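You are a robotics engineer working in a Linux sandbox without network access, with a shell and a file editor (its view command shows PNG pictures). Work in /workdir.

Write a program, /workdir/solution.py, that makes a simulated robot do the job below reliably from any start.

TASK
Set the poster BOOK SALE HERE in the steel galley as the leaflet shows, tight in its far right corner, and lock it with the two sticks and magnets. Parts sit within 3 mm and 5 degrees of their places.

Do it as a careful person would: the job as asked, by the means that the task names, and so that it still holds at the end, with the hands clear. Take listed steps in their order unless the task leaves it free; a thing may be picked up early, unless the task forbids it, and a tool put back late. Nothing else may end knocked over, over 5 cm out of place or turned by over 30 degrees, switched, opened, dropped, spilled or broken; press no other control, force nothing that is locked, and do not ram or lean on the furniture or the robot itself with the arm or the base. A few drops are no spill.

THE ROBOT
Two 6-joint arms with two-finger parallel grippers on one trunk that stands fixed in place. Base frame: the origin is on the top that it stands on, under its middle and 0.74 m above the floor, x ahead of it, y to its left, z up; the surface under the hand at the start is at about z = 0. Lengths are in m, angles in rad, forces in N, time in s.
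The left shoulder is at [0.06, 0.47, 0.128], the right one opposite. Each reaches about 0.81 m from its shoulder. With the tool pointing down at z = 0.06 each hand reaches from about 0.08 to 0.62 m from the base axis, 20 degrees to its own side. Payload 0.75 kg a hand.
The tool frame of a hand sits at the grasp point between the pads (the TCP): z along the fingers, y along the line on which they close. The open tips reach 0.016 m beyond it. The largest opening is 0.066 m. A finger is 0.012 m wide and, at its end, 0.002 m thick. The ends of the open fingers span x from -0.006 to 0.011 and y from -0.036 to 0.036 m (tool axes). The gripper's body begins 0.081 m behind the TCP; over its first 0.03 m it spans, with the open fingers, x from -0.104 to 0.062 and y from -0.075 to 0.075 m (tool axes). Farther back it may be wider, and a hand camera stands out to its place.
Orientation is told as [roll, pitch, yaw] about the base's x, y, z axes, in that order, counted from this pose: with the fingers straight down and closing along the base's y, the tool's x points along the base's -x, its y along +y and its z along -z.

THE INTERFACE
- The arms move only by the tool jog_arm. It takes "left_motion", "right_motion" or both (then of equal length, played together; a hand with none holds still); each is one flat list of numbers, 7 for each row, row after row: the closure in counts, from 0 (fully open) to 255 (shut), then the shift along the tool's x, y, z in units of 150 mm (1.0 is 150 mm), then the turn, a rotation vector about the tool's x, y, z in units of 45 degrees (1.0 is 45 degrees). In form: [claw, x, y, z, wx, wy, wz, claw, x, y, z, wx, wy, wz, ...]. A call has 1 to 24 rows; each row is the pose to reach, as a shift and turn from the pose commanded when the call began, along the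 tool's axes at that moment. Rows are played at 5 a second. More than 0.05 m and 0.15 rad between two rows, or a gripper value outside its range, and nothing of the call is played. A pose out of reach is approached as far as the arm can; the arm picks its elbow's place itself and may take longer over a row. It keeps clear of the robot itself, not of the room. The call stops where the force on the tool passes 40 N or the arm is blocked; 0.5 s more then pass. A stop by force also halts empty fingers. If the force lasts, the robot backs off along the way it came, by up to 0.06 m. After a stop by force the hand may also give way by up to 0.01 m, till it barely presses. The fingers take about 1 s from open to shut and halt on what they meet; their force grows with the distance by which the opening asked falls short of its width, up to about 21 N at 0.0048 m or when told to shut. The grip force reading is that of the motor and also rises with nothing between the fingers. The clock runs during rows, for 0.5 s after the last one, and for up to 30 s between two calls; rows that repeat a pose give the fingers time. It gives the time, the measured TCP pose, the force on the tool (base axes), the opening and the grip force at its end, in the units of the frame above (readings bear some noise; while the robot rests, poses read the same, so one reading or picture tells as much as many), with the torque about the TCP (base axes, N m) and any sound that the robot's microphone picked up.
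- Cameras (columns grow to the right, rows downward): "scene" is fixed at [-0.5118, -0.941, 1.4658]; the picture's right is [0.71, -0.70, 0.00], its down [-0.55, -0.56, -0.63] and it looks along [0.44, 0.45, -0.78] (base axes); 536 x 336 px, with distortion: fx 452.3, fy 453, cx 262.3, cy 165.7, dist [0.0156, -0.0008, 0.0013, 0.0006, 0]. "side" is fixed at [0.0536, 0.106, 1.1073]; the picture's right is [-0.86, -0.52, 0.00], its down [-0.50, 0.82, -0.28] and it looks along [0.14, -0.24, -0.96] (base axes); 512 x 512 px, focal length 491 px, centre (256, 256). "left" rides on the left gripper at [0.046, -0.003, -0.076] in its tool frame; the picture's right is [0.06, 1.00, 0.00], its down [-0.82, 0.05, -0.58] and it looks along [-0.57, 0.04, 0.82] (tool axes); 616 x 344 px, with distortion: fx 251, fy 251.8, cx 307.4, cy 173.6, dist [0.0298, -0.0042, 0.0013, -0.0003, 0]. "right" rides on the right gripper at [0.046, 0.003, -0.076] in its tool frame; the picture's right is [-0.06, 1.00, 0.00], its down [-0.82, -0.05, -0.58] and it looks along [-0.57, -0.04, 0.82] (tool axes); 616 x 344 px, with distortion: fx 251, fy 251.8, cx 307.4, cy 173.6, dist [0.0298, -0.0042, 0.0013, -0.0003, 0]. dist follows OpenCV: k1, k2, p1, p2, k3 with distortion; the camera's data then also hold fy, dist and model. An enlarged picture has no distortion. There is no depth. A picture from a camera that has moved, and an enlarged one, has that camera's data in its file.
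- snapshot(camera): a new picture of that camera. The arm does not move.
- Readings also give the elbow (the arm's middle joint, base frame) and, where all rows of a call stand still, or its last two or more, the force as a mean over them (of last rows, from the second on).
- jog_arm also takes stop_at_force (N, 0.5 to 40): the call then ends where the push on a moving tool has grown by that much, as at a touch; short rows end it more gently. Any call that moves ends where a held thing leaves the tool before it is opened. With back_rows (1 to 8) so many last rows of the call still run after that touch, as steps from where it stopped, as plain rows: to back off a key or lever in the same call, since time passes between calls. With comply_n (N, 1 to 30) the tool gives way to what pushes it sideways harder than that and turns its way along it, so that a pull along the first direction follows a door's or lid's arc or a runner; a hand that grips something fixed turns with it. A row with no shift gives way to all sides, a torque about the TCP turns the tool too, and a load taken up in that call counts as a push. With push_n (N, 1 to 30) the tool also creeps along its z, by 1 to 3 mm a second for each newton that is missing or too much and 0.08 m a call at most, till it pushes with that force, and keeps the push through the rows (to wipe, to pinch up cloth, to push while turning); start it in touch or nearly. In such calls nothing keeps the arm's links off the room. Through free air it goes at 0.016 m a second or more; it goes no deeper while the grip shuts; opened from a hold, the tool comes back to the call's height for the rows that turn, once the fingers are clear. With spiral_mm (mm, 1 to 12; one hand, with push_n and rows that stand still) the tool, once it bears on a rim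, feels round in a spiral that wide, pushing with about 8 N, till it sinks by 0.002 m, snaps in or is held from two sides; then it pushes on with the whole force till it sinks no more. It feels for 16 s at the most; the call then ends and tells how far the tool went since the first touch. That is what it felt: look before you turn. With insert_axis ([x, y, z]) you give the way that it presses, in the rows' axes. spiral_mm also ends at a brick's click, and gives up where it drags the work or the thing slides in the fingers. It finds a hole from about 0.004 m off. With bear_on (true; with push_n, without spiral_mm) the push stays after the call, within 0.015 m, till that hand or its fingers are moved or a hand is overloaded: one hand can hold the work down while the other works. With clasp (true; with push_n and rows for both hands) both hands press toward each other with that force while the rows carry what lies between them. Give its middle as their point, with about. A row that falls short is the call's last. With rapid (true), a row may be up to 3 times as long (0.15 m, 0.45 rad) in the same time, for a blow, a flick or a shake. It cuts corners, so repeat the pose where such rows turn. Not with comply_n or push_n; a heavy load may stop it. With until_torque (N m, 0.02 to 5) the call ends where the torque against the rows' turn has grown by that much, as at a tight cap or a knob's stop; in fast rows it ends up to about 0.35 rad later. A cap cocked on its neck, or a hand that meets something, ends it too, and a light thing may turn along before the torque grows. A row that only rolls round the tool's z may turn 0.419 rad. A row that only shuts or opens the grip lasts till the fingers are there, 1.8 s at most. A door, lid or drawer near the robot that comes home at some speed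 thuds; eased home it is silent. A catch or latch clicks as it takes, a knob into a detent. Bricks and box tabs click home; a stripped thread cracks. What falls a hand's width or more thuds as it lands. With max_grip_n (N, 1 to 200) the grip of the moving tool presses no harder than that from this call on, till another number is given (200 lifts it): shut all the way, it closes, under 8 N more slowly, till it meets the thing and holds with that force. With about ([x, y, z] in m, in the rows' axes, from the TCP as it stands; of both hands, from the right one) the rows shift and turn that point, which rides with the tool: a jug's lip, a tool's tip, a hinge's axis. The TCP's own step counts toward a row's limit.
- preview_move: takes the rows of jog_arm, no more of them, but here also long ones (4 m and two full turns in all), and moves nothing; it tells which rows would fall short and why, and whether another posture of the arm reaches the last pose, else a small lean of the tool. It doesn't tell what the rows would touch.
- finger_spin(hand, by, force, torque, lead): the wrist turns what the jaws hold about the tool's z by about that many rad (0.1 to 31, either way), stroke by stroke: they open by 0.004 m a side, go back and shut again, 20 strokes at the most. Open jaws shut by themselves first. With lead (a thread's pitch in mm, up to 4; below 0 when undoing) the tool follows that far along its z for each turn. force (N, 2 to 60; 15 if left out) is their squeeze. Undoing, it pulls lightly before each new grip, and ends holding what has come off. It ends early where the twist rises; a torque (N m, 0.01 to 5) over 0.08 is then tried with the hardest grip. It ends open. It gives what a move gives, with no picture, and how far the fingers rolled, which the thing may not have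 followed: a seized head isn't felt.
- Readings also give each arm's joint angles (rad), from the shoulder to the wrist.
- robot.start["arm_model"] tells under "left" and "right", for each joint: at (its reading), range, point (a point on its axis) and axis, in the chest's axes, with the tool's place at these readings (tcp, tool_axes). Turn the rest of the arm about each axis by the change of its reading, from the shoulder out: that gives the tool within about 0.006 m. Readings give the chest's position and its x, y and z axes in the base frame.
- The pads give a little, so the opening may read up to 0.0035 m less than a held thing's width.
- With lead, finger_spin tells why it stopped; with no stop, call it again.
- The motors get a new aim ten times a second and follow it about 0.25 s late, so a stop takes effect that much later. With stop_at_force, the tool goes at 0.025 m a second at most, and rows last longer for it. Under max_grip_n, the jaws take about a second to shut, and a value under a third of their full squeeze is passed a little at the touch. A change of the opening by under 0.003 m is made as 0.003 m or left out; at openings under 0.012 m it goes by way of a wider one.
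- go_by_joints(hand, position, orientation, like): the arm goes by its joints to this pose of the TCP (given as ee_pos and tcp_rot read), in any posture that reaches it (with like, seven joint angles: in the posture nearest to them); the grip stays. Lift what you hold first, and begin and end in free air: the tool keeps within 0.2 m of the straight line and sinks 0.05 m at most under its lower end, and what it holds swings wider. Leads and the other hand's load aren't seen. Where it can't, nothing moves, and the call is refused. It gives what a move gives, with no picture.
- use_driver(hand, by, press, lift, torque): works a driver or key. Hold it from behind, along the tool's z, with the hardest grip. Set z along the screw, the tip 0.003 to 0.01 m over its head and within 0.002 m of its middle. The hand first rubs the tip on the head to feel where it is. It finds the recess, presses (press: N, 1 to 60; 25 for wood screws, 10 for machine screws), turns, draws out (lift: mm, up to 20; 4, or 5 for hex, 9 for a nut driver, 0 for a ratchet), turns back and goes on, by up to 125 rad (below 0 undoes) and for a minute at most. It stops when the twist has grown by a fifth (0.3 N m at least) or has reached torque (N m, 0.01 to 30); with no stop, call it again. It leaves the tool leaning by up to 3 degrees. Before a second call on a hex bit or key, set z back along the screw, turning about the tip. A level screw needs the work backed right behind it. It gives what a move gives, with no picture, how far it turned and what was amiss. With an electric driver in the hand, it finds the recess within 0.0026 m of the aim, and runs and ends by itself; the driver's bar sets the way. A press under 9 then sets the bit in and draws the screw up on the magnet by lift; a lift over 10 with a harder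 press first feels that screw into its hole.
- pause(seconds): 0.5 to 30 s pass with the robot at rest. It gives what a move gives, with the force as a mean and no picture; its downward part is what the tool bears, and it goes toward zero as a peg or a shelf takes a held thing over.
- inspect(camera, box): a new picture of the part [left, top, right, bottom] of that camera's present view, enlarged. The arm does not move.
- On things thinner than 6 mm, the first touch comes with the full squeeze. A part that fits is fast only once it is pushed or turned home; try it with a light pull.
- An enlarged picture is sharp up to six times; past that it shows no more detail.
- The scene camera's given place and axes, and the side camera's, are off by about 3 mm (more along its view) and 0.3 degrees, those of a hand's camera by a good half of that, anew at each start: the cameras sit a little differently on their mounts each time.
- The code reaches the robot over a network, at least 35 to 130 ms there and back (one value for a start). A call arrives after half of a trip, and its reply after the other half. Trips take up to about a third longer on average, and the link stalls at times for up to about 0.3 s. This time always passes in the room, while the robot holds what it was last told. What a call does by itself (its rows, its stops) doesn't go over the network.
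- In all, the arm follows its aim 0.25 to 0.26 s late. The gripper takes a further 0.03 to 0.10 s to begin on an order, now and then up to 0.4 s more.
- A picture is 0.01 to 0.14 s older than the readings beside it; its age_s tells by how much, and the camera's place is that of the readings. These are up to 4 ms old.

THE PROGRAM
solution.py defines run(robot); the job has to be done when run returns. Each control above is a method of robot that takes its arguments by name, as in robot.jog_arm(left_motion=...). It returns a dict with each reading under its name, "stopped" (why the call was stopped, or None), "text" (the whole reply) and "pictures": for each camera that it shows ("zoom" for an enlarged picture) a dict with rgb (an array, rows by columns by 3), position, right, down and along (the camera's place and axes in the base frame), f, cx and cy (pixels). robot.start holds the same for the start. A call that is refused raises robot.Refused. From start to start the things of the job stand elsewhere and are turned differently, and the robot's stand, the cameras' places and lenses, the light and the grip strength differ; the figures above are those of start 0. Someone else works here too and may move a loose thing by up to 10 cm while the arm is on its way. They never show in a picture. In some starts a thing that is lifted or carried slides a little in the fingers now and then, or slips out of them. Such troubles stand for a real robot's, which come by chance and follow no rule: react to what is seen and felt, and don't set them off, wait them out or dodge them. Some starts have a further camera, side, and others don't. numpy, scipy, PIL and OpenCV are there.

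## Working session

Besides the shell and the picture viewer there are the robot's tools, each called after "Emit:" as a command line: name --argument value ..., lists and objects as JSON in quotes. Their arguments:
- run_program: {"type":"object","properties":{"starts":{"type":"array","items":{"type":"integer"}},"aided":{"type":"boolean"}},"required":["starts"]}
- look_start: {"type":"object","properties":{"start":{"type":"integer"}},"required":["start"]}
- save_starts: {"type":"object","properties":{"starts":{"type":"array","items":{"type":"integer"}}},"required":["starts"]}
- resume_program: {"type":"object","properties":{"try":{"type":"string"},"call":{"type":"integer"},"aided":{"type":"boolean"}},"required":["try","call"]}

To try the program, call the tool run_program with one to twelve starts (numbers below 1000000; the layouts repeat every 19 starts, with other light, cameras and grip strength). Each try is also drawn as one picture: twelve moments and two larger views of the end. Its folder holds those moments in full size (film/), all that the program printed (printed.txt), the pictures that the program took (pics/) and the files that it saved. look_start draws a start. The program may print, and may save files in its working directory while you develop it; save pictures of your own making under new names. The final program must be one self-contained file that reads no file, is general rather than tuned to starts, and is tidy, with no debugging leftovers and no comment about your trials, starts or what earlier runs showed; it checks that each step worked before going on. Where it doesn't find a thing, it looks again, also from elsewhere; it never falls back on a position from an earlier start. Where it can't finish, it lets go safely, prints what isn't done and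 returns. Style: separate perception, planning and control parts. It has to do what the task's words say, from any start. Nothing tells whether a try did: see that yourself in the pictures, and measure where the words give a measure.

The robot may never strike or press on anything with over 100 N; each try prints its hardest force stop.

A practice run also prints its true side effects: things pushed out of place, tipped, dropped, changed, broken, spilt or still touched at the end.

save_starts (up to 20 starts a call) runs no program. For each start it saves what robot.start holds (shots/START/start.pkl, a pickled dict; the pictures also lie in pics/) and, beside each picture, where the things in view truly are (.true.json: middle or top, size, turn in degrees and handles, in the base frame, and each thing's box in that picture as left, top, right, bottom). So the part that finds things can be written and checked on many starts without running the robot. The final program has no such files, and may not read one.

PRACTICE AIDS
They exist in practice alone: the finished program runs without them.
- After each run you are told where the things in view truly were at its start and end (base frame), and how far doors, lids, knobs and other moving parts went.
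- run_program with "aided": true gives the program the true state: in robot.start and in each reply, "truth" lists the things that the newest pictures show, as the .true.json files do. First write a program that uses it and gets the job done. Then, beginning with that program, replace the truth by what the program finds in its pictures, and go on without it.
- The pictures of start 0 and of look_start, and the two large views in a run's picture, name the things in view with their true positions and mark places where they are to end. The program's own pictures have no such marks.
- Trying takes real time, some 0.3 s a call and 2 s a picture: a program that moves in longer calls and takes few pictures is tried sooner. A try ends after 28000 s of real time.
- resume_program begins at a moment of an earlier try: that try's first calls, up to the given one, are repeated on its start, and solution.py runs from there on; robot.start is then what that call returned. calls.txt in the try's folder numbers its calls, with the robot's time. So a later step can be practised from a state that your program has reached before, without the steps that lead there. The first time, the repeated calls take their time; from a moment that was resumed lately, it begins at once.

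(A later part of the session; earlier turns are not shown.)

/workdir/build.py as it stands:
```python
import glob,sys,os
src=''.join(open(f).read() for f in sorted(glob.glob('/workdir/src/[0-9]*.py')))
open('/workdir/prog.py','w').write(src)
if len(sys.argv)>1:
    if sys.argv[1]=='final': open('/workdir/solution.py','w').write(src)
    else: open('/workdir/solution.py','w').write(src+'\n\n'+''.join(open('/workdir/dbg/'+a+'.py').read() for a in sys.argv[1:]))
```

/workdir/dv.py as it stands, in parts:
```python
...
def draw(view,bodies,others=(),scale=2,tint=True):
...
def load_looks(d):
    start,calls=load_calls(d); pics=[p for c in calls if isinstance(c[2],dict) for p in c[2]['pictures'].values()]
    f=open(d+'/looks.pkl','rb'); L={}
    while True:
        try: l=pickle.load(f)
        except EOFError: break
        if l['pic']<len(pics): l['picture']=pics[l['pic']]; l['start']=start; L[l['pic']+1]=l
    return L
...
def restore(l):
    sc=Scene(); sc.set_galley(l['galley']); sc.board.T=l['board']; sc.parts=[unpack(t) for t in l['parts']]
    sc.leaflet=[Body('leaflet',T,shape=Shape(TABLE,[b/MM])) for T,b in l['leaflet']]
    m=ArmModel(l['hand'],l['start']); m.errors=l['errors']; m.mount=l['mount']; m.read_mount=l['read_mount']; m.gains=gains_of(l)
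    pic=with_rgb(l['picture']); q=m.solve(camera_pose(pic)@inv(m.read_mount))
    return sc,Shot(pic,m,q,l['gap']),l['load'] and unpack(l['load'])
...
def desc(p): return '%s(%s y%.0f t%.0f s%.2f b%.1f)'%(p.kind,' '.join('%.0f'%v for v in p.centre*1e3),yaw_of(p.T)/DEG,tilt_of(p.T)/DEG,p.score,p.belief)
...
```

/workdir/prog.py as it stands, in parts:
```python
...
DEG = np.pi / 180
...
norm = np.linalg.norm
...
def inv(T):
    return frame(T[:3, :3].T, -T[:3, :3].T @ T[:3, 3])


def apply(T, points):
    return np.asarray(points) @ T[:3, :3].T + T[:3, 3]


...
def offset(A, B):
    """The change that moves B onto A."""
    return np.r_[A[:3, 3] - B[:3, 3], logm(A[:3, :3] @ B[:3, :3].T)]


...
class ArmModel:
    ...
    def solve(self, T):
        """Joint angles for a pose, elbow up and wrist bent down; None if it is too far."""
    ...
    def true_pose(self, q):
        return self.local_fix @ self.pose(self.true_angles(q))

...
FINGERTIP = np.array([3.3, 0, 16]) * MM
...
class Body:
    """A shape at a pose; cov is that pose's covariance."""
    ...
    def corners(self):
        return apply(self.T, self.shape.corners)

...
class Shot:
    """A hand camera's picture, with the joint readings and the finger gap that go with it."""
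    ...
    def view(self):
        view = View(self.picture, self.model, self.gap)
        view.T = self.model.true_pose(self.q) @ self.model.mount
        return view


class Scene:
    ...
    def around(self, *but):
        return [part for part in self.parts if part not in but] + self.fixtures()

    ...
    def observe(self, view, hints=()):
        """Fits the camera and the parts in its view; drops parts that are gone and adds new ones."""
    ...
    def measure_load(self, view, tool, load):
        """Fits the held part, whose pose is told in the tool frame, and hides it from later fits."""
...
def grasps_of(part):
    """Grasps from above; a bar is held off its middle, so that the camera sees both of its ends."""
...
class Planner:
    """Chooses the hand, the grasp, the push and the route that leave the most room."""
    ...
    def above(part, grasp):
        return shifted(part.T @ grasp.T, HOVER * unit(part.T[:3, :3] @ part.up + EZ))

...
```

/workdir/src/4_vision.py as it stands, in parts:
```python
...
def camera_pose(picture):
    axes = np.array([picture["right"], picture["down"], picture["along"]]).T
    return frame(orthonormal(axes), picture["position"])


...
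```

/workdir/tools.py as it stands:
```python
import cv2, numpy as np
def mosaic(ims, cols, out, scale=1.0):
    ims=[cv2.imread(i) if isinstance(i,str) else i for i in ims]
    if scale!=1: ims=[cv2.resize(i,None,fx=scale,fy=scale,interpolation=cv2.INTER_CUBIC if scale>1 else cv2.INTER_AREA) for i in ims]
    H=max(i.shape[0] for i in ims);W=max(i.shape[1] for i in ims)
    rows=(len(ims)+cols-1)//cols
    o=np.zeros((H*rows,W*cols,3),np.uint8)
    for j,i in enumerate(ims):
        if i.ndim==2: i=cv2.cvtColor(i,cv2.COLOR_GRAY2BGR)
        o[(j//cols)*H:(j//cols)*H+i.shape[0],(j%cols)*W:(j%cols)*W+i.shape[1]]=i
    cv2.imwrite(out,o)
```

```bash
cd /workdir && cat dv.py; cat dbg/full.py; grep -n "strip after BOOK" -A3 runs/029_start151/log.txt | cut -c1-230 | head -50
```

```text
import os
os.environ['OPENBLAS_NUM_THREADS']='1'
import subprocess,pickle,json,time,sys
subprocess.run(['python','/workdir/build.py'])
from prog import *
import prog
from tools import mosaic
def tilt_of(T): return np.arccos(np.clip(T[2,2],-1,1))
np.set_printoptions(precision=2,suppress=True,linewidth=170)
def truth(s): return json.load(open(f'/workdir/shots/{s%19}/pics/000_side.true.json'))['things']
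def kind_of(n):
    return n.split()[1].upper() if 'block' in n else 'strip' if 'strip' in n else 'side stick' if 'side' in n else 'foot stick' if 'foot' in n else 'magnet' if 'magnet' in n else None
def draw(view,bodies,others=(),scale=2,tint=True):
    im=cv2.resize(np.clip(view.rgb[:,:,::-1]*1.25,0,255).astype(np.uint8),None,fx=scale,fy=scale,interpolation=cv2.INTER_CUBIC)
    if tint: im[cv2.resize(view.free,None,fx=scale,fy=scale,interpolation=cv2.INTER_NEAREST)==0,0]=90
    if not bodies: return im
    e=expected_edges(view,bodies,list(others))
    if len(e.owner):
        d,w,t=match_edges(view,e,3)
        hit=(np.minimum(w*2,1)*np.exp(-0.5*d**2)).max(1)
        for u,h in zip(e.pixels,hit): cv2.circle(im,tuple(((u+.5)*scale*8-4).astype(int).tolist()),int(5+1.5*scale),(0,255,0) if h>.5 else (0,0,255),-1,cv2.LINE_AA,3)
    for b in bodies:
        if b.kind in SHAPES: cv2.putText(im,b.kind[:5],tuple((view.project(b.centre)*scale+[8,-8]).astype(int).tolist()),0,0.25*scale+.1,(255,255,255),1)
    return im
import glob
def load_calls(d):
    f=open(d+'/calls.pkl','rb'); start=pickle.load(f); calls=[]
    while True:
        try: calls.append(pickle.load(f))
        except EOFError: break
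    files=sorted(glob.glob(d+'/pics/*.png'))
    files=[x for x in files if x.endswith(('_left.png','_right.png'))]
    n=sum(len(c[2]['pictures']) for c in calls if isinstance(c[2],dict))
    files=files[len(files)-n:] if len(files)>=n else files
    i=0
    for c in calls:
        if isinstance(c[2],dict):
            for p in c[2]['pictures'].values(): p['file']=files[i] if i<len(files) else None; i+=1
    return start,calls
def with_rgb(p):
    p=dict(p); p['rgb']=cv2.imread(p['file'])[:,:,::-1].copy(); assert int(p['rgb'].sum())==p['sum']; return p
class End(BaseException): pass
class Replay:
    class Refused(Exception): pass
    def __init__(s,d,until=10**9,strict=True): s.start,s.calls=load_calls(d); s.n=0; s.until=until; s.npic=0; s.t=0; s.strict=strict
    def __getattr__(s,name):
        def call(**kw):
            while not s.strict and s.n<len(s.calls) and name=='snapshot' and s.calls[s.n][0]!=name: s.n+=1
            if s.n>=min(s.until,len(s.calls)): raise End()
            if s.calls[s.n][0]!=name:
                if s.strict: print('diverged at',s.n); raise End()
                return s.last
            n,k,r=s.calls[s.n]; s.n+=1
            if isinstance(r,str): raise s.Refused(r)
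            r=dict(r); r['pictures']={c:with_rgb(p) for c,p in r['pictures'].items()}; s.npic+=len(r['pictures'])
            if name!='snapshot': s.last=r; s.t=r['t']
            return r
        return call
def compare(scene,s,verbose=False):
    T=[t for t in truth(s) if kind_of(t['name'])]; used=[]; errs=[]; out=[]
    for t in T:
        k=kind_of(t['name']); c=[p for p in scene.parts if p.kind==k and norm(p.centre-t['centre'])<0.03]
        if not c: out.append(f"MISSING {k} {t['centre']} tilt {t['tilt']}"); continue
        p=min(c,key=lambda p:norm(p.centre-t['centre'])); used.append(p); per=360 if k in GLYPHS and k!='O' else 180
        dy=(yaw_of(p.T)/DEG-t['yaw']+per/2)%per-per/2; e=(p.centre-t['centre'])*1e3; errs.append(np.r_[e,dy if abs(dy)<90 else 0])
        if verbose or norm(e)>9 or abs(dy)>6 or abs(tilt_of(p.T)/DEG-t['tilt'])>4: out.append(f"{k} e={e.round(1)} dyaw={dy:.0f} tilt {tilt_of(p.T)/DEG:.0f}/{t['tilt']} sc {p.score:.2f}")
    errs=np.array(errs)
    print(s,'mean',errs.mean(0),'sd',errs.std(0),'extra',[(p.kind,(p.centre*1e3).round().astype(int).tolist(),round(tilt_of(p.T)/DEG)) for p in scene.parts if p not in used]); 
    for o in out: print('    ',o)
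def load_looks(d):
    start,calls=load_calls(d); pics=[p for c in calls if isinstance(c[2],dict) for p in c[2]['pictures'].values()]
    f=open(d+'/looks.pkl','rb'); L={}
    while True:
        try: l=pickle.load(f)
        except EOFError: break
        if l['pic']<len(pics): l['picture']=pics[l['pic']]; l['start']=start; L[l['pic']+1]=l
    return L
_G={}
def gains_of(l):
    if 'gains' in l: return l['gains']
    key=(os.path.dirname(l['picture']['file']),l['hand'])
    if key not in _G: _G[key]=colour_gains([{'rgb':cv2.imread(f)[:,:,::-1]} for f in sorted(glob.glob(key[0]+'/*_%s.png'%key[1]))[1:10]])
    return _G[key]
def unpack(t):
    b=Body(t[0],t[1],t[2]); b.belief=t[3]; b.score=t[4]; b.sharpest=t[5] if len(t)>5 else 1; return b
def restore(l):
    sc=Scene(); sc.set_galley(l['galley']); sc.board.T=l['board']; sc.parts=[unpack(t) for t in l['parts']]
    sc.leaflet=[Body('leaflet',T,shape=Shape(TABLE,[b/MM])) for T,b in l['leaflet']]
    m=ArmModel(l['hand'],l['start']); m.errors=l['errors']; m.mount=l['mount']; m.read_mount=l['read_mount']; m.gains=gains_of(l)
    pic=with_rgb(l['picture']); q=m.solve(camera_pose(pic)@inv(m.read_mount))
    return sc,Shot(pic,m,q,l['gap']),l['load'] and unpack(l['load'])
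def redo(l):
    sc,shot,load=restore(l); v=shot.view(); tool=shot.model.true_pose(shot.q); extra=[]
    if load: 
        free=v.free.copy(); sc.measure_load(v,tool,load)
    sc.observe(v)
    if load: v.free=free; extra=[Body(load.kind,v.T@inv(shot.model.mount)@load.T)]
    return sc,v,extra
def desc(p): return '%s(%s y%.0f t%.0f s%.2f b%.1f)'%(p.kind,' '.join('%.0f'%v for v in p.centre*1e3),yaw_of(p.T)/DEG,tilt_of(p.T)/DEG,p.score,p.belief)
def occ(sc): return ' '.join('%s %.1f %.1f %.1f s%.2f;'%(k.kind[:4],*misfit(sc,k,p)[:2]*1e3,misfit(sc,k,p)[5]/DEG,p.score) for k,p in occupants(sc,leaflet_steps()).items())

def yaw_of(T): return np.arctan2(T[1, 0] - T[0, 1], T[0, 0] + T[1, 1])
LOOKS=open('looks.pkl','wb') if LOG else None
def yaw_of(T): return np.arctan2(T[1, 0] - T[0, 1], T[0, 0] + T[1, 1])
def desc(p): return "%s(%s y%.0f t%.0f s%.2f b%.1f)"%(p.kind," ".join("%.0f"%v for v in p.centre*1e3),yaw_of(p.T)/DEG,np.arccos(np.clip(p.T[2,2],-1,1))/DEG,p.score,p.belief)
def pack(p): return (p.kind,p.T,p.cov,p.belief,p.score,p.sharpest)
_look=Job.look
def look(s,arm):
    sc=s.scene; before=list(sc.parts); t=_time.process_time()
    state=dict(pic=REC.npic,hand=arm.hand,parts=[pack(p) for p in sc.parts],galley=sc.galley.T,board=sc.board.T,leaflet=[(l.T,l.shape.boxes[0]) for l in sc.leaflet],load=s.load and pack(s.load),errors=arm.model.errors,mount=arm.model.mount,read_mount=arm.model.read_mount,gap=arm.gap,gains=arm.model.gains)
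    if LOOKS: _pk.dump(state,LOOKS); LOOKS.flush()
    L=s.load and s.load.T
    _look(s,arm)
    F=arm.model.local_fix; tip=apply(arm.pose,FINGERTIP)
    say('  look',arm.hand[0],'fix',(apply(F,tip)-tip)*1e3,'%.1f'%(norm(logm(F[:3,:3]))/DEG),'cpu %.1f'%(_time.process_time()-t),
        ('load %s %s s%.2f'%(offset(s.load.T,L)[:3]*1e3,offset(s.load.T,L)[3:]/DEG,s.load.score)) if s.load else '',
        *['GONE '+desc(p) for p in before if p not in sc.parts],*['NEW '+desc(p) for p in sc.parts if p not in before],
        '|',*['%s %.1f %.1f %.1f s%.2f;'%(k.kind[:4],*misfit(sc,k,p)[:2]*1e3,misfit(sc,k,p)[5]/DEG,p.score) for k,p in list(s.filled().items())[-3:]])
Job.look=look
_np=Job.next_plan
def next_plan(s):
    t=_time.process_time(); slot,p=_np(s); t='cpu %.1f'%(_time.process_time()-t)
    if p is None: say('plan',slot and slot.name,None)
    elif type(p) is Drag: say('plan',slot.name,'DRAG',p.arm.hand,'cost %.1f'%p.cost,desc(p.bar))
    elif type(p) is Look: say('plan',slot.name,'LOOK',p.arm.hand,'cost %.1f'%p.cost)
    elif isinstance(p,Push): say('plan',slot.name,'PUSH',p.arm.hand,'cost %.1f'%p.cost,p.direction,'gap %.0f lean %.0f'%(p.gap*1e3,np.arccos(-p.start[2,2])/DEG),[k.kind for k in p.parts],t)
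    else: say('plan',slot.name,'FETCH' if p.tight else 'RELAY',p.arm.hand,'cost %.1f'%p.cost,desc(p.part),'w %.0f gap %.0f lean %.0f'%(p.grasp.width*1e3,p.gap*1e3,np.arcsin(-p.grasp.T[2,0])/DEG),t)
    return slot,p
Job.next_plan=next_plan
_survey=Job.survey
def survey(s):
    _survey(s); say('galley',s.scene.galley.centre*1e3,*[desc(p) for p in s.scene.parts])
Job.survey=survey
_rec=Job.recover
def recover(s):
    say('RECOVER',repr(getattr(s,'why',None))); _rec(s)
Job.recover=recover
_step=Job.step
def step(s):
    try: return _step(s)
    except Interrupted as e: s.why=str(e)[:200]; raise
Job.step=step
_grip=Arm.grip
def grip(s,gap):
    _grip(s,gap); say('   grip %.0f -> %.1f'%(gap*1e3,s.gap*1e3))
Arm.grip=grip
151:[164 p48 t284] plan the strip after BOOK FETCH left cost 3.3 strip(405 169 17 y91 t0 s0.92 b2.3) w 8 gap 32 lean 21 cpu 0.1
152-[165 p48 t287]    follow l [-17.7 188.3  -1.9] to [405.  194.   65.5] miss [ 0.5 -0.7 -2.4] rot 0.1  gap 66.0
153-[166 p49 t287]   look l fix [-0.3  0.7 -0.6] 0.4 cpu 0.7  | O -0.2 -0.8 0.1 s0.78; O -0.2 -0.6 -0.2 s0.79; K -0.2 -0.5 -0.2 s0.87;
154:[166 p49 t287] plan the strip after BOOK FETCH left cost 2.5 strip(406 168 17 y90 t0 s0.97 b2.3) w 8 gap 32 lean 21 cpu 0.1
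155-[167 p49 t289]    follow l [ -0.    0.3 -21.1] to [405.5 193.4  41.5] miss [-1.1  1.1 -1.3] rot 0.3  gap 31.9
156-[168 p49 t291]    follow l [  1.1  -1.  -22.7] to [405.5 193.4  17.5] miss [ 0.5 -0.5  1.5] rot 0.1  gap 31.9
157-[169 p49 t292]    follow l [-0.5  0.5 -1.5] to [405.5 193.4  17.5] miss [0.3 0.7 0.3] rot 0.2  gap 31.9
--
170:[181 p51 t309] plan the strip after BOOK PUSH right cost 0.8 [1. 0. 0.] gap 60 lean 26 ['strip'] cpu 0.0
171-[182 p51 t315]    follow l [-115.6  512.3  116.1] to [259.8 470.  187.8] miss [ 0.8 -0.1  0.4] rot 0.1  gap 65.8
172-[183 p51 t320]    follow r [  95.7  400.5 -120. ] to [362.8 -67.8  66.4] miss [1.7 1.2 0.6] rot 0.1  gap 66.0
173-[184 p52 t320]   look r fix [-0.6 -1.6 -1.4] 0.2 cpu 0.4  | O 0.4 -0.4 -0.4 s0.86; K 0.2 -0.4 -0.3 s0.80; stri -16.8 -0.2 -0.6 s0.84;
174:[184 p52 t320] plan the strip after BOOK PUSH right cost 0.0 [1. 0. 0.] gap 60 lean 26 ['strip'] cpu 0.0
175-[185 p52 t322]    follow r [ -1.1   0.1 -23.5] to [362.6 -68.2  42.4] miss [ 0.9 -0.4  0.8] rot 0.4  gap 60.1
176-[186 p52 t323]    follow r [ -0.9   0.4 -24.8] to [362.6 -68.2  18.4] miss [0.9 0.5 0.6] rot 0.2  gap 60.1
177-[187 p52 t325]    follow r [25.1 -1.4 -0.6] to [388.6 -69.   18.4] miss [-2.6  0.7 -1. ] rot 0.4 F gap 60.1
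--
313:[305 p77 t539] plan the strip after BOOK LOOK right cost 0.7
314-[306 p77 t543]    follow r [ 60.4 -73.9  12.7] to [395.6 -87.8  85. ] miss [-1.3 -0.2 -1. ] rot 0.2  gap 65.6
315-[307 p78 t543]   look r fix [-0.7  0.7 -0. ] 0.3 cpu 0.3  | A -0.8 -0.2 0.5 s0.76; L -1.0 -0.3 0.4 s0.71; E 0.5 0.3 -0.1 s0.87;
316-[307 p78 t543] plan the strip after SALE FETCH left cost 2.0 strip(500 159 16 y62 t1 s0.87 b1.8) w 8 gap 32 lean 14 cpu 0.1
--
477:[448 p104 t796] plan the strip after BOOK LOOK right cost 0.7
478-[449 p104 t801]    follow r [110.2 -74.7  10.4] to [395.6 -87.8  85. ] miss [ 1.2 -1.2 -1. ] rot 0.4  gap 66.0
479-[450 p105 t801]   look r fix [-1.   0.6  0. ] 0.2 cpu 0.3  | E -1.0 -0.6 0.0 s0.92; R -0.6 -0.6 0.0 s0.81; E 0.2 -0.2 -0.0 s0.95;
480-[450 p105 t801] plan the foot stick FETCH right cost 0.8 foot stick(486 -335 16 y111 t1 s0.95 b0.4) w 20 gap 44 lean -0 cpu 0.2
```

```bash
cd /workdir && sed -n 1,330p src/4_vision.py
```

```text
# ======================================================================================
# Perception: one picture
# ======================================================================================

def camera_pose(picture):
    axes = np.array([picture["right"], picture["down"], picture["along"]]).T
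    return frame(orthonormal(axes), picture["position"])


def classify(rgb):
    """Which pixels have the colour of which material."""
    r, g, b = np.moveaxis((rgb + 3) / (rgb + 3).sum(-1, keepdims=True), -1, 0)
    grey = (np.abs(g - (r + b) / 2) < 0.035) & (r - b < 0.07) & (b - r < 0.09)
    green = (g - r > 0.05) & (g - b > 0.015)
    return {STEEL: grey & ~green, BOARD: green, INK: grey,
            WOOD: (r - b > 0.085) & (r - g < 0.15) & (b > 0.16),
            RED: (r - g > 0.2) & (g - b < 0.035),
            BROWN: (g < 0.326) & (r - g > 0.07) & (r - g < 0.3) & (g - b > 0.025),
            BLUE: b - r > 0.18,
            YELLOW: (b < 0.175) & (r - g < 0.14) & (g - b > 0.18)}


def colour_gains(pictures):
    """The gains of red, green and blue that give the green board its own colour in a camera's pictures."""
    rgb = np.vstack([cv2.resize(picture["rgb"].astype(np.float32), None, fx=0.25, fy=0.25,
                                interpolation=cv2.INTER_AREA).reshape(-1, 3) for picture in pictures]) + 3
    shares = rgb / rgb.sum(1, keepdims=True)
    green = (norm(shares - CHROMA[BOARD], axis=1) < 0.08) & (shares[:, 1] > 0.365) & (rgb[:, 1] > 50)
    return CHROMA[BOARD] / np.median(shares[green], 0) if green.mean() > 0.02 else np.ones(3)


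class View:
    """A hand camera's picture, its pose T, and the part of it that the fingers leave free."""

    def __init__(self, picture, model, gap):
        self.rgb = cv2.GaussianBlur(picture["rgb"] * np.float32(model.gains), (0, 0), 0.7)
        self.focal = np.array([picture["f"], picture.get("fy", picture["f"])])
        self.centre = np.array([picture["cx"], picture["cy"]]) - 0.5
        self.distortion = np.array(picture.get("dist", np.zeros(5)), float)
        self.size = np.array(self.rgb.shape[1::-1])
        self.T = model.mount
        self.free = np.ones(self.rgb.shape[:2], np.uint8)
        for rings in on_both_fingers(FINGER_RINGS, gap):
            for i in range(len(rings) - 1):
                hull = self.outline(rings[i:i + 2].reshape(-1, 3))
                cv2.fillConvexPoly(self.free, hull, 0)
                cv2.polylines(self.free, [hull], True, 0, 6 if i == 0 else 16)

    @property
    def eye(self):
        return self.T[:3, 3]

    def project(self, points):
        local = (np.asarray(points) - self.eye) @ self.T[:3, :3]
        depth = np.maximum(local[..., 2], 1e-3)
        x, y = np.clip(local[..., 0] / depth, -2.5, 2.5), np.clip(local[..., 1] / depth, -2.5, 2.5)
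        k1, k2, p1, p2 = self.distortion[:4]
        r2 = x * x + y * y
        k = 1 + r2 * (k1 + r2 * k2)
        return np.stack([x * k + 2 * p1 * x * y + p2 * (r2 + 2 * x * x),
                         y * k + 2 * p2 * x * y + p1 * (r2 + 2 * y * y)], -1) * self.focal + self.centre

    def on_level(self, pixels, z):
        """Where the rays through these pixels meet the height z."""
        K = np.array([[self.focal[0], 0, self.centre[0]], [0, self.focal[1], self.centre[1]], [0, 0, 1]])
        xy = cv2.undistortPoints(np.asarray(pixels, float).reshape(-1, 1, 2), K, self.distortion).reshape(-1, 2)
        rays = np.c_[xy, np.ones(len(xy))] @ self.T[:3, :3].T
        return self.eye + rays * (z - self.eye[2]) / np.minimum(rays[:, 2:], -1e-3)

    def sample(self, pixels):
        pixels = pixels.astype(np.float32)
        return cv2.remap(self.rgb, pixels[..., 0], pixels[..., 1], cv2.INTER_LINEAR)

    def sees(self, pixels, margin=3):
        inside = ((pixels >= margin) & (pixels < self.size - 1 - margin)).all(-1)
        index = np.where(inside[..., None], pixels + 0.5, 0).astype(int)
        return inside & (self.free[index[..., 1], index[..., 0]] > 0)

    def pixels_per_mm(self, point):
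        return self.focal[0] * MM / norm(point - self.eye)

    def outline(self, points):
        return cv2.convexHull(self.project(points).round().astype(np.int32))

    def silhouette(self, bodies):
        mask = np.zeros_like(self.free)
        for body in bodies:
            for corners in body.corners().reshape(-1, 8, 3):
                if ((corners - self.eye) @ self.T[:3, 2]).min() > 0.02:
                    cv2.fillConvexPoly(mask, self.outline(corners), 1)
        return mask

    def share_seen(self, body, others=()):
        """How much of the body's upper half lies in the picture, hidden neither by the fingers nor by others."""
        points = apply(body.T, body.shape.edges[::5, 0])
        points = points[points[:, 2] > points[:, 2].min() + 0.4 * np.ptp(points[:, 2])]
        seen = self.sees(self.project(points))
        reach = 1 - 3 * MM / norm(points - self.eye, axis=1)
        return np.mean(seen & (cast_rays(self.eye, points, others)[0] > reach)) if seen.any() else 0.0

    def sharpness(self, point):
        """Pixels per mm on a level surface, in its most foreshortened direction."""
        return self.pixels_per_mm(point) * max(unit(self.eye - point)[2], 0.05)

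    def colour_share(self, body, others):
        """How much of what should show of the body has the colour that it should."""
        points = apply(body.T, body.shape.core)
        pixels = self.project(points)
        far, material, _ = cast_rays(self.eye, points, [body])
        seen = self.sees(pixels) & (far < cast_rays(self.eye, points, others)[0]) & (material != STEEL)
        colours = classify(self.sample(pixels[None])[0])
        return sum((colours[each] & seen & (material == each)).sum() for each in colours) / max(seen.sum(), 1)

    def from_above(self, z, cell, region=(-0.04, 0.64, -0.68, 0.68)):
        """The picture laid out on the height z: points, their colours, and which of them are seen."""
        x, y = np.meshgrid(np.arange(*region[:2], cell), np.arange(*region[2:], cell), indexing="ij")
        points = np.stack([x, y, np.full_like(x, z)], -1)
        pixels, rays = self.project(points), unit(points - self.eye)
        seen = self.sees(pixels, 1) & (rays @ self.T[:3, 2] > 0.2) & (rays[..., 2] < -0.5)
        return points, self.sample(pixels), seen


def cast_rays(eye, points, bodies):
    """The first box on each ray: how far it is (1 at the point), its material, and the z of its face's normal."""
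    rays = (points - eye).astype(np.float32)
    far, material, up = np.full(len(rays), 9.0), np.full(len(rays), TABLE), np.ones(len(rays))
    for body in bodies:
        R = body.T[:3, :3]
        origin, local = (eye - body.centre) @ R, (rays @ R.astype(np.float32)).T
        inverse = 1 / np.where(np.abs(local) < 1e-9, 1e-9, local)
        for (low, high), colour in body.shape.faces:
            a, b = (low - origin)[:, None] * inverse, (high - origin)[:, None] * inverse
            entries = np.minimum(a, b)
            entry = entries.max(0)
            hit = np.flatnonzero((entry < np.maximum(a, b).min(0)) & (entry < far) & (entry > 0))
            axis = entries[:, hit].argmax(0)
            far[hit], material[hit] = entry[hit], colour
            up[hit] = -np.sign(inverse[axis, hit]) * R[2, axis]
        for rise in np.array([3, 2, 1, 0.1]) * MM if body.shape.letter else ():
            entry = (body.shape.boxes[0, 1, 2] + rise - origin[2]) * inverse[2]
            hit = (entry < far) & (entry > 0) & body.shape.inked(origin[:2, None] + entry * local[:2])
            far[hit], material[hit] = entry[hit], INK
    return far, material, up


def clearance(part, others, portion=...):
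    """How far the part, or a portion of its core, could sink till it met something; below zero if it lies too deep."""
    points = apply(part.T, part.shape.core[portion])
    far = cast_rays(part.centre + 4 * EZ, points, others)[0]
    return min(4 * (far.min() - 1), points[:, 2].min()) - SKIN


def expected_edges(view, bodies, others):
    """The bodies' edge samples that should show, with the material and facing inside and outside of each."""
    columns = []
    for i, body in enumerate(bodies):
        edges = body.shape.edges @ body.T[:3, :3].T
        edges[:, 0] += body.centre
        facing = np.einsum("nij,nj->ni", edges[:, 2:], unit(view.eye - edges[:, 0]))
        rim = (facing[:, 0] > 0) != (facing[:, 1] > 0)
        k = np.where(body.shape.is_ink, rim, facing.max(1) > 0.03) & view.sees(view.project(edges[:, 0]))
        columns.append((np.full(k.sum(), i), edges[k], rim[k], body.shape.is_ink[k]))
    owner, edges, rim, ink = (np.concatenate(column) for column in zip(*columns))
    points = edges[:, 0]
    outward = unit(np.cross(points - view.eye, edges[:, 1]))
    outward *= np.where((outward * (edges[:, 2] + edges[:, 3])).sum(1) < 0, -1, 1)[:, None]
    distance = norm(points - view.eye, axis=1)
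    step = np.clip(1.8 * distance / view.focal[0], 0.5 * MM, 1.5 * MM)
    beside = np.vstack([points - step[:, None] * outward, points + step[:, None] * outward])
    far, material, up = (a.reshape(2, -1) for a in cast_rays(view.eye, beside, [*bodies, *others]))
    depth = (far - 1) * distance
    own = np.array([body.shape.material for body in bodies])[owner]
    flush = (material[0] == material[1]) & (np.abs(up[0] - up[1]) < 0.5) & (np.abs(depth[0] - depth[1]) < 5 * MM)
    k = (depth.max(0) > -2 * step - MM) & (material[0] == np.where(ink, INK, own))
    k &= np.where((material == INK).any(0), (material == WOOD).any(0), True)
    k &= ~(flush & (rim | (up[0] > 0.5)))
    points, pixels = points[k], view.project(points[k])
    along = unit(view.project(points + 1e-4 * edges[k, 1]) - pixels)
    across = np.c_[-along[:, 1], along[:, 0]]
    across *= np.sign((across * (view.project(points + 1e-4 * outward[k]) - pixels)).sum(1))[:, None]
    lengthwise = np.array([body.T[:3, 0] for body in bodies])[owner[k]]
    return SimpleNamespace(owner=owner[k], points=points, pixels=pixels, along=along, across=across,
                           material=material[:, k], up=up[:, k], is_end=np.abs((lengthwise * edges[k, 1]).sum(1)) < 0.5)


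def match_edges(view, edges, reach):
    """For each expected edge, the four likeliest steps of colour across it: their distances and weights."""
    steps = np.arange(-int(reach) - 3, int(reach) + 4)
    line = edges.pixels[:, None] + steps[None, :, None] * edges.across[:, None]
    rgb = np.mean([view.sample(line + side * edges.along[:, None]) for side in (-1.3, 0, 1.3)], 0) + 4
    seen = view.sees(line, 1)
    light = rgb.sum(2)
    chroma = rgb / light[..., None]
    inner, outer = CHROMA[edges.material]
    change = chroma[:, 4:] - chroma[:, :-4]
    toward = (change * unit(outer - inner)[:, None]).sum(2)
    by_colour = np.clip(toward / (0.35 * norm(outer - inner, axis=1)[:, None] + 0.004), 0, 1)
    by_colour *= toward > 0.6 * norm(change, axis=2)

    # Where both sides have much the same colour, the brightness tells: tops are brighter than sides, and ink is dark.
    same, ink, up = edges.material[0] == edges.material[1], edges.material == INK, edges.up
    plain = same | np.isin(edges.material, (WOOD, TABLE)).all(0)
    sign = np.where(np.abs(up[0] - up[1]) > 0.5, np.sign(up[1] - up[0]), -1 * (same & (up[0] > 0.5)))
    sign = np.where(ink.any(0), 1.0 * ink[0] - ink[1], sign * (same | ~plain) * (edges.material[0] != RED))[:, None]
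    brighter = (light[:, 4:] - light[:, :-4]) / (light[:, 4:] + light[:, :-4])
    brighter = np.where(sign == 0, np.abs(brighter), sign * brighter)
    stray = np.maximum(norm(chroma[:, 4:] - outer[:, None], axis=2) * ~ink[1, :, None],
                       norm(chroma[:, :-4] - inner[:, None], axis=2) * ~ink[0, :, None])
    allowed = 0.05 + 0.35 * norm(np.where(ink[0, :, None], outer, inner) - 1 / 3, axis=1)[:, None]
    by_light = np.clip(brighter / np.where(plain, 0.06, 0.15)[:, None], 0, 1) * np.clip(2 - 1.3 * stray / allowed, 0, 1)
    by_light *= (plain | np.isin(edges.material, (WOOD, INK, BROWN)).all(0))[:, None]
    by_colour *= ~(plain | ink.any(0))[:, None]

    fitting = np.maximum(by_light, by_colour) * (seen[:, :-4] & seen[:, 4:])
    slope = norm(rgb[:, 3:-1] - rgb[:, 1:-3], axis=2)
    before, here, after = slope[:, :-2], slope[:, 1:-1], slope[:, 2:]
    weight = ((here >= before) & (here > after)) * fitting[:, 1:-1] * here / (here + 10)
    fraction = np.clip(0.5 * (before - after) / np.minimum(before - 2 * here + after, -1e-6), -1, 1)
    best = np.argsort(-weight, axis=1)[:, :4]
    return (np.take_along_axis(steps[3:-3] + fraction, best, 1), np.take_along_axis(weight, best, 1),
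            np.where(plain, 0.5, 1.0))


def fit(view, bodies, others, reaches, prior=None, means=None):
    """Moves the camera and the bodies onto the picture's edges, searching so many pixels far in turn.

    prior is the joint covariance of the camera's and the bodies' poses about their means; without
    it the camera stays. Gives the joint covariance after the fit, and for each body how many edge
    samples show, what share of them was found, and how many of those lie at its ends.
    """
    things = [view, *bodies]
    means = means or [thing.T for thing in things]
    if prior is None:
        prior = block_diag(1e-14 * np.eye(6), *[body.cov for body in bodies])
    information = stiffness = np.linalg.inv(prior)
    count = found = ends = np.zeros(len(bodies))
    for reach in reaches:
        edges = expected_edges(view, bodies, others)
        if len(edges.owner) == 0:
            break
        distances, weights, trust = match_edges(view, edges, reach)
        slope = np.stack([((view.project(edges.points + 1e-5 * axis) - edges.pixels) * edges.across).sum(1) / 1e-5
                          for axis in np.eye(3)], 1)
        J = np.zeros((len(slope), len(prior)))
        J[:, :6] = -np.c_[slope, np.cross(edges.points - view.eye, slope)]
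        for i, body in enumerate(bodies):
            k = edges.owner == i
            J[k, 6 * i + 6:6 * i + 12] = np.c_[slope[k], np.cross(edges.points[k] - body.centre, slope[k])]
        pull = stiffness @ np.concatenate([offset(thing.T, mean) for thing, mean in zip(things, means)])
        change = np.zeros(len(prior))
        for width in np.geomspace(max(reach / 2, 0.8), max(reach / 8, 0.6), 6):
            likely = weights * np.exp(-0.5 * ((distances - (J @ change)[:, None]) / width) ** 2)
            total = likely.sum(1)
            weight = trust * total / (total + 0.1) / (1 + 0.25 * width ** 2)
            information = stiffness + (J.T * weight) @ J
            aim = (likely * distances).sum(1) / np.maximum(total, 1e-9)
            change = np.linalg.solve(information, J.T @ (weight * aim) - pull)
        for thing, part in zip(things, change.reshape(-1, 6)):
            thing.T = moved(thing.T, part)
        hit = (np.minimum(2 * weights, 1) * np.exp(-0.5 * (distances - (J @ change)[:, None]) ** 2)).max(1)
        count, found, ends = (np.bincount(edges.owner, trust * w, len(bodies)) for w in (1, hit, hit * edges.is_end))
    cov = np.linalg.inv(information)
    return SimpleNamespace(cov=cov, covs=[cov[i:i + 6, i:i + 6] for i in range(6, len(cov), 6)],
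                           count=count, score=found / np.maximum(count, 1e-9), ends=ends)


def measure_mount(views):
    """The shift of the camera in the tool frame that puts the open fingers' outlines where they show."""
    back = np.arange(2, 28, 2.0)[:, None]
    outer, inner = np.array([0.196, 0.458, -1]), np.array([-0.344, 0.092, -1])
    points = np.vstack([[7.36, 5.27, 16] + back * outer, [-1.68, 0, 16] + back * inner]) * MM
    directions = np.repeat([outer, inner], len(back), 0)
    is_outer = np.tile(np.arange(len(points)) < len(back), 2)
    steps, shifts = np.arange(-14, 14.1, 0.25), []
    for view, gap in views:
        at = np.vstack(on_both_fingers(points, gap))
        pixels = view.project(at)
        along = unit(view.project(np.vstack(on_both_fingers(points + 1e-4 * directions, gap))) - pixels)
        across = np.c_[-along[:, 1], along[:, 0]]
        across *= np.where(is_outer, -np.sign(across[:, 1]), -np.sign(across[:, 0] * at[:, 1]))[:, None]
        light = view.sample(pixels[:, None] + steps[None, :, None] * across[:, None]).sum(2)
        rise = np.maximum(light[:, 4:] - light[:, :-4], 0)
        contrast = rise / (light[:, 4:] + light[:, :-4] + 30)
        near = rise ** 2 * (np.abs(np.arange(rise.shape[1]) - contrast.argmax(1)[:, None]) <= 8)
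        distance = near @ steps[2:-2] / np.maximum(near.sum(1), 1e-9)
        J = np.stack([((view.project(at - 1e-5 * axis) - pixels) * across).sum(1) / 1e-5 for axis in np.eye(3)], 1)
        weight = clear = 1.0 * (contrast.max(1) > 0.1)
        for _ in range(10):
            shift = np.linalg.solve((J.T * weight) @ J + 1e4 * np.eye(3), J.T @ (weight * distance))
            weight = clear / (1 + ((distance - J @ shift) / 0.5) ** 2)
        shifts.append(shift)
    return np.median(shifts, 0)


def find_galley(views):
    """The rough pose of the grey tray on the green board, and how well it fits there."""
    cell, evidence = 4 * MM, 0.0
    for view in views:
        points, rgb, seen = view.from_above(FLOOR_Z + 4 * MM, cell)
        colours = classify(rgb)
        evidence = evidence + seen * (1.0 * colours[STEEL] - colours[BOARD])
    evidence = np.clip(evidence, -1, 1).astype(np.float32)
    grid = np.stack(np.meshgrid(*[np.arange(-42, 43) * cell] * 2, indexing="ij"), -1)
    half = np.array([DEPTH + WALL, WIDTH + 2 * WALL]) * MM / 2
    best = (-np.inf, None)
    for yaw in np.arange(-21, 22, 3) * DEG:
        outside = (np.abs(grid @ expm(yaw * EZ)[:2, :2]) - half).max(-1)
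        pattern = np.where(outside < 0, 1.0, -2.0 * (outside < 24 * MM)).astype(np.float32)
        match = cv2.GaussianBlur(cv2.filter2D(evidence, -1, pattern, borderType=cv2.BORDER_CONSTANT), (0, 0), 1)
        i, j = np.unravel_index(match.argmax(), match.shape)
        if match[i, j] > best[0]:
            corner = frame(p=[half[0] - WALL * MM, WALL * MM - half[1], 0])
            best = (match[i, j], planar([*points[i, j, :2], FLOOR_Z], yaw) @ corner)
    return best[1], best[0] / np.abs(pattern).sum()


class LetterReader:
    """Reads a block's letter by correlation with every letter at every turn."""

    CELL, HALF, TURNS = 1.5, 17, 36

    def __init__(self):
        face = [np.array([(-14.5, -20.5), (14.5, -20.5), (14.5, 20.5), (-14.5, 20.5)])]
        self.turns = np.arange(self.TURNS) * 2 * np.pi / self.TURNS
        self.faces = np.array([self._paint(face, turn).ravel() for turn in self.turns])
        letters = -np.array([[cv2.GaussianBlur(self._paint(glyph_rings(letter), turn), (0, 0), 0.7).ravel()
                              for letter in GLYPHS] for turn in self.turns])
        faces = self.faces[:, None]
```

```bash
cd /workdir && cat > t37.py <<'E'
from dv import *
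L=load_looks('runs/029_start151')
def pic(n):
    f=glob.glob('runs/028_start151/pics/%03d_*.json'%n)[0]; p=json.load(open(f)); p['rgb']=cv2.imread(f[:-4]+'png')[:,:,::-1].copy(); return p
sc,shot,_=restore(L[49]); m=shot.model
def shot_of(n,gap):
    p=pic(n); return Shot(p,m,m.solve(camera_pose(p)@inv(m.read_mount)),gap)
s=shot_of(197,0.066); v=s.view(); sc.observe(v); tool=v.T@inv(m.mount)
strip=min(sc.parts,key=lambda p:norm(p.centre-[.405,.165,.017])); print(desc(strip), 'tip',apply(tool,FINGERTIP)*1e3,'lean',np.arccos(-tool[2,2])/DEG)
g=min(grasps_of(strip),key=lambda g:norm(offset(Planner.above(strip,g),tool)*[1,1,1,.1,.1,.1])); print(g.lean/DEG,g.T[:3,3]*1e3)
sc.parts.remove(strip)
load=Body('strip',inv(g.T)); ims=[]
for n in (203,208,212,217,224,227,233,236,242,251,258,266):
    s=shot_of(n,0.0065); v=s.view(); tool=m.true_pose(s.q); free=v.free.copy()
    sc.measure_load(v,tool,load); v.free=free
    W=tool@load.T
    print(n,'lean %.0f'%(np.arccos(-tool[2,2])/DEG),'tip',apply(tool,FINGERTIP)*1e3,'load',offset(load.T,inv(g.T))*[1e3,1e3,1e3,1/DEG,1/DEG,1/DEG],'s %.2f'%load.score,'low z %.0f'%(Body('strip',W).corners()[:,2].min()*1e3))
    ims.append(draw(v,[Body('strip',W)],sc.around(),1,tint=False))
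mosaic(ims,3,'tmp/a.png')
E
python t37.py; sed -n 330,538p src/4_vision.py
```

```text
strip(406 168 17 y90 t0 s0.97 b2.3) tip [405.75 194.06  64.7 ] lean 20.748751599215975
21.0 [27.65 -0.   16.62]
203 lean 21 tip [376.33 -31.36  68.39] load [0. 0. 0. 0. 0. 0.] s 0.33 low z 60
208 lean 21 tip [376.64 -32.94  68.07] load [0. 0. 0. 0. 0. 0.] s 0.20 low z 59
212 lean 21 tip [281.37  -5.95  64.69] load [0. 0. 0. 0. 0. 0.] s 0.31 low z 56
217 lean 21 tip [280.52  -5.49  67.32] load [0. 0. 0. 0. 0. 0.] s 0.37 low z 59
224 lean 21 tip [280.77  -5.82  67.53] load [0. 0. 0. 0. 0. 0.] s 0.28 low z 59
227 lean 63 tip [255.77 179.8   66.66] load [0. 0. 0. 0. 0. 0.] s 0.23 low z 37
233 lean 63 tip [255.8  178.3   71.47] load [0. 0. 0. 0. 0. 0.] s 0.31 low z 42
236 lean 63 tip [279.35  -7.68  74.37] load [0. 0. 0. 0. 0. 0.] s 0.26 low z 44
242 lean 63 tip [280.28  -5.78  75.48] load [0. 0. 0. 0. 0. 0.] s 0.28 low z 46
251 lean 63 tip [279.76  -5.88  75.63] load [0. 0. 0. 0. 0. 0.] s 0.25 low z 46
258 lean 63 tip [279.62  -6.28  72.73] load [0. 0. 0. 0. 0. 0.] s 0.23 low z 43
266 lean 63 tip [280.04  -6.57  73.28] load [0. 0. 0. 0. 0. 0.] s 0.40 low z 44
        faces = self.faces[:, None]
        letters -= (letters * faces).sum(2, keepdims=True) / faces.sum(2, keepdims=True)
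        self.letters = letters * faces / np.sqrt((letters ** 2 * faces).sum(2, keepdims=True))

    def _paint(self, rings, turn):
        return paint([ring @ expm(turn * EZ)[:2, :2].T for ring in rings], self.CELL, self.HALF)

    def read(self, view, block, slack):
        """(correlation, letter, pose), best first, for a block whose face lies within slack cells of this one's."""
        ticks = np.arange(-self.HALF - slack, self.HALF + slack + 1) * self.CELL * MM
        x, y = np.meshgrid(ticks, ticks)
        pixels = view.project(apply(block, np.stack([x, y, np.full_like(x, 10 * MM)], -1)))
        seen = view.sees(pixels, 1)
        if seen.sum() < 100:
            return []
        woodiness = view.sample(pixels) @ WOODINESS
        woodiness = np.where(seen, woodiness - woodiness[seen].mean(), 0)
        side = 2 * self.HALF + 1
        windows = np.lib.stride_tricks.sliding_window_view(woodiness, (side, side)).reshape(-1, side * side)
        area = self.faces.sum(1)
        energy = windows ** 2 @ self.faces.T - (windows @ self.faces.T) ** 2 / area + 40 * area
        match = (windows @ self.letters.reshape(-1, side * side).T).reshape(len(windows), self.TURNS, -1)
        match /= np.sqrt(energy)[..., None]
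        readings = []
        for i, letter in enumerate(GLYPHS):
            best = match[..., i].max(0).argmax()
            for turn in (best, (best + self.TURNS // 2) % self.TURNS):
                window = match[:, turn, i].argmax()
                row, column = np.array(divmod(window, 2 * slack + 1)) - slack
                pose = block @ planar(np.array([column, row, 0]) * self.CELL * MM, self.turns[turn])
                readings.append((match[window, turn, i], letter, pose))
        return sorted(readings, key=lambda reading: -reading[0])

    def correlation(self, view, block):
        return max((match for match, letter, pose in self.read(view, block.T, 0)
                    if letter == block.kind and pose[:3, 0] @ block.T[:3, 0] > 0.99), default=0.0)


READER = LetterReader()


def fit_alone(view, body, others, within=4):
    """Fits one body, searching so many mm far, and notes its score; tells how much was found of its ends."""
    scale = view.pixels_per_mm(body.centre)
    result = fit(view, [body], others, (3 + within * scale, 2 + within * scale / 2, 3))
    body.cov, body.score = result.covs[0], result.score[0]
    return result.ends[0]


def find_blocks(view, known, others):
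    """The blocks with their letter up that are not among the known bodies."""
    points, rgb, seen = view.from_above(27 * MM, 2 * MM)
    colours, woodiness = classify(rgb), rgb @ WOODINESS
    dark = woodiness < 0.7 * cv2.morphologyEx(woodiness, cv2.MORPH_CLOSE, np.ones((5, 5), np.uint8))
    ink, wood = ((mask & seen).astype(np.uint8)
                 for mask in (colours[INK] | (colours[WOOD] & dark), colours[WOOD] & ~dark))
    ink &= 1 - cv2.morphologyEx(ink, cv2.MORPH_OPEN, np.ones((9, 9), np.uint8))
    disc = cv2.getStructuringElement(cv2.MORPH_ELLIPSE, (19, 19)).astype(np.float32)
    ink, wood = (cv2.filter2D(mask.astype(np.float32), -1, disc / disc.sum()) for mask in (ink, wood))
    blocky = np.minimum(ink, 1.5 * wood) + 0.3 * np.minimum(ink + wood, 1) * (ink > 0.1)
    blocky = cv2.GaussianBlur(blocky, (0, 0), 2)
    peaks = (blocky == cv2.dilate(blocky, np.ones((11, 11)))) & (blocky > 0.33) & seen
    found = []
    for point in points[peaks][np.argsort(-blocky[peaks])]:
        if any(body.shape.letter and norm((body.centre - point)[:2]) < 0.022 for body in known + found):
            continue
        block = identify_block(view, point - 10 * MM * EZ, known + others + found)
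        if block:
            found.append(block)
    return found


def identify_block(view, point, others):
    readings = READER.read(view, frame(p=point), 7)
    if not readings or readings[0][0] < 0.35:
        return None
    if readings[0][0] < 0.72:
        face = apply(readings[0][2], 10 * MM * EZ)
        for azimuth in np.arange(6) * np.pi / 3:
            R = expm(0.35 * np.array([np.cos(azimuth), np.sin(azimuth), 0]))
            readings += READER.read(view, frame(R, face - 10 * MM * R[:, 2]), 3)[:4]
        readings.sort(key=lambda reading: -reading[0])
    best, merit = None, 1.25
    for match, letter, pose in readings[:4]:
        if match < max(0.5, readings[0][0] - 0.12):
            break
        block = Body(letter, pose, spread(8, 10, 12, 8))
        fit_alone(view, block, others)
        match = READER.correlation(view, block)
        whole = view.share_seen(block, others) > 0.8 and view.colour_share(block, others) > 0.5
        if whole and min(match, block.score) > 0.55 and match + block.score > merit:
            best, merit = block, match + block.score
    return best


def slide_to_ends(view, body, others, within):
    """Slides a bar along itself to where its colour is; tells whether it had to."""
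    half, up = body.shape.size[0] / 2, np.abs(body.T[2, :3]).argmax()
    top = body.centre + body.T[:3, up] * np.sign(body.T[2, up]) * body.shape.size[up] / 2
    run = np.arange(-half - within, half + within, MM)
    points = top + run[:, None] * body.T[:3, 0]
    pixels = view.project(points)
    seen = view.sees(pixels, 1) & (cast_rays(view.eye, points, others)[0] > 0.98)
    seen &= (np.abs(run) < half) | (cast_rays(view.eye, points, [body])[0] > 8)
    weight = np.minimum(norm(np.gradient(pixels, axis=0), axis=1), 2)
    evidence = seen * weight * (2.0 * classify(view.sample(pixels[None])[0])[body.shape.material] - 1)
    covered = np.convolve(evidence, np.ones(round(2 * half / MM)), "valid")
    shifts = (np.arange(len(covered)) - len(covered) // 2) * MM
    best = (covered - 50 * np.abs(shifts)).argmax()
    if covered[best] < covered[len(covered) // 2] + 6:
        return False
    along = np.r_[body.T[:3, 0], 0, 0, 0]
    body.T, body.cov = shifted(body.T, shifts[best] * along[:3]), body.cov + np.outer(along, along) * (4 * MM) ** 2
    return True


def find_coloured(view, known, others):
    """The strips, sticks and magnets that are not among the known bodies."""
    colours, found = classify(view.rgb), []
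    unexplained = view.free & (1 - cv2.dilate(view.silhouette(known), np.ones((7, 7), np.uint8)))
    for kind in ("side stick", "foot stick", "strip", "magnet"):
        coloured = colours[SHAPES[kind].material] & (view.free > 0)
        mask = cv2.morphologyEx(coloured & unexplained, cv2.MORPH_OPEN, np.ones((3, 3), np.uint8))
        for points in patches(view, mask, kind):
            body = identify_patch(view, kind, points, coloured, known + others + found)
            if body and not any(other.kind == kind and overlap(other, body) for other in found):
                found.append(body)
    return found


def find_tumbled(view, letter, known, board):
    """Blocks, sought where edges show on what should be bare ground; one that shows no letter is taken for this."""
    columns, rows = np.meshgrid(np.arange(1, view.size[0], 3), np.arange(1, view.size[1], 3))
    ground = view.on_level(np.c_[columns.ravel(), rows.ravel()], 0)
    _, material, up = cast_rays(view.eye, ground, known)
    label = np.where(np.isin(material, (TABLE, BOARD, STEEL)) & (up > 0.5), material + 1, 0)
    near_board = (np.abs(apply(inv(board.T), ground)) < BOARD_SHAPE.size / 2 + 10 * MM)[:, :2].all(1)
    near_robot = (norm(ground[:, None, :2] - COLUMNS[:, :2], axis=2) < COLUMNS[:, 2] + 8 * MM).any(1)
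    label[(norm(ground - view.eye, axis=1) > 0.33) | near_robot | (near_board & (material == TABLE))] = 0
    label = cv2.resize(label.reshape(rows.shape).astype(np.uint8), tuple(view.size), interpolation=cv2.INTER_NEAREST)
    label, square = label * view.free, np.ones((9, 9), np.uint8)
    bare = (cv2.erode(label, square) == cv2.dilate(label, square)) & (label > 0)
    slope = norm(np.gradient(view.rgb, axis=(0, 1)), axis=(0, 3)) / (norm(view.rgb, axis=2) + 40)
    edges = cv2.morphologyEx(((slope > 0.035) & bare).astype(np.uint8), cv2.MORPH_CLOSE, np.ones((13, 13), np.uint8))
    mask = np.zeros_like(edges)
    for contour in cv2.findContours(edges, cv2.RETR_EXTERNAL, cv2.CHAIN_APPROX_SIMPLE)[0]:
        cv2.fillConvexPoly(mask, cv2.convexHull(contour), 1)
    blocks = [identify_block(view, points.mean(0), known) or identify_patch(view, letter, points, mask > 0, known)
              for points in patches(view, mask, letter)]
    return [block for block in blocks if block and view.sharpness(block.centre) > 0.7]


def patches(view, mask, kind):
    """The mask's patches that are about as large as such a part, each as points at its height."""
    count, labels = cv2.connectedComponents(mask)
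    for label in range(1, count):
        pixels = np.argwhere(labels == label)[:, ::-1]
        if len(pixels) >= 60:
            points = view.on_level(pixels[::1 + len(pixels) // 400], 17 * MM)
            scale = view.pixels_per_mm(points.mean(0))
            if scale > 0.45 and 0.3 < len(pixels) * (MM / scale) ** 2 / np.prod(SHAPES[kind].size[:2]) < 8:
                yield points


def overlap(a, b):
    return (np.abs(apply(inv(a.T), b.centre)) < a.shape.size / 2 + [0, 4 * MM, 15 * MM]).all()


def identify_patch(view, kind, points, mask, others):
    """The part of that kind, lying any way, that best explains a patch; a block only with its letter not up."""
    shape, middle = SHAPES[kind], points.mean(0)
    direction = np.linalg.svd(points[:, :2] - middle[:2], full_matrices=False)[2][0]
    if shape.is_bar:
        ups, turns = [EZ, EY], [0]
    elif shape.letter:
        ups, turns = shape.ups[shape.ups[:, 2] < 0.9], np.arange(12) * np.pi / 6
    else:
        ups, turns = shape.ups, np.arange(6) * np.pi / 6
    ticks = np.linspace(-0.6, 0.6, 45) * shape.size.max()
    grid = middle + np.array([(x, y, 0) for x in ticks for y in ticks if np.hypot(x, y) < ticks[-1]])
    grid = grid[view.sees(view.project(grid))]
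    columns, rows = view.project(grid).round().astype(int).T
    marked = mask[rows, columns]

    def drawn(body):
        return ~np.isin(cast_rays(view.eye, grid, [body])[1], (TABLE, STEEL))

    def agreement(body):
        return (drawn(body) & marked).sum() / max((drawn(body) | marked).sum(), 1)

    guesses = []
    for up, turn in itertools.product(ups, turns):
        R = expm((np.arctan2(direction[1], direction[0]) + turn) * EZ) @ turn_toward(up, EZ)
        body = Body(kind, frame(R, middle), spread(8, 6, 6, 10))
        if shape.is_bar:
            slide_to_ends(view, body, others, 50 * MM)
        elif drawn(body).any():
            body.T = shifted(body.T, middle - grid[drawn(body)].mean(0))
        guesses.append(body)
    best, merit = None, 1.1
    for body in sorted(guesses, key=agreement, reverse=True)[:24 if shape.letter else 10]:
        fit_alone(view, body, others, 5)
        total = body.score + agreement(body) + 0.05 * (not body.is_tumbled)
        total -= np.clip(abs(clearance(body, others)) / (40 * MM) - 0.1, 0, 0.2) * (not shape.is_bar)
        if shape.letter:
            total += view.colour_share(body, others) - 1
        if body.score > 0.45 and total > merit and view.share_seen(body, others) > (0.45 if shape.is_bar else 0.8):
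            best, merit = body, total
    return best
```

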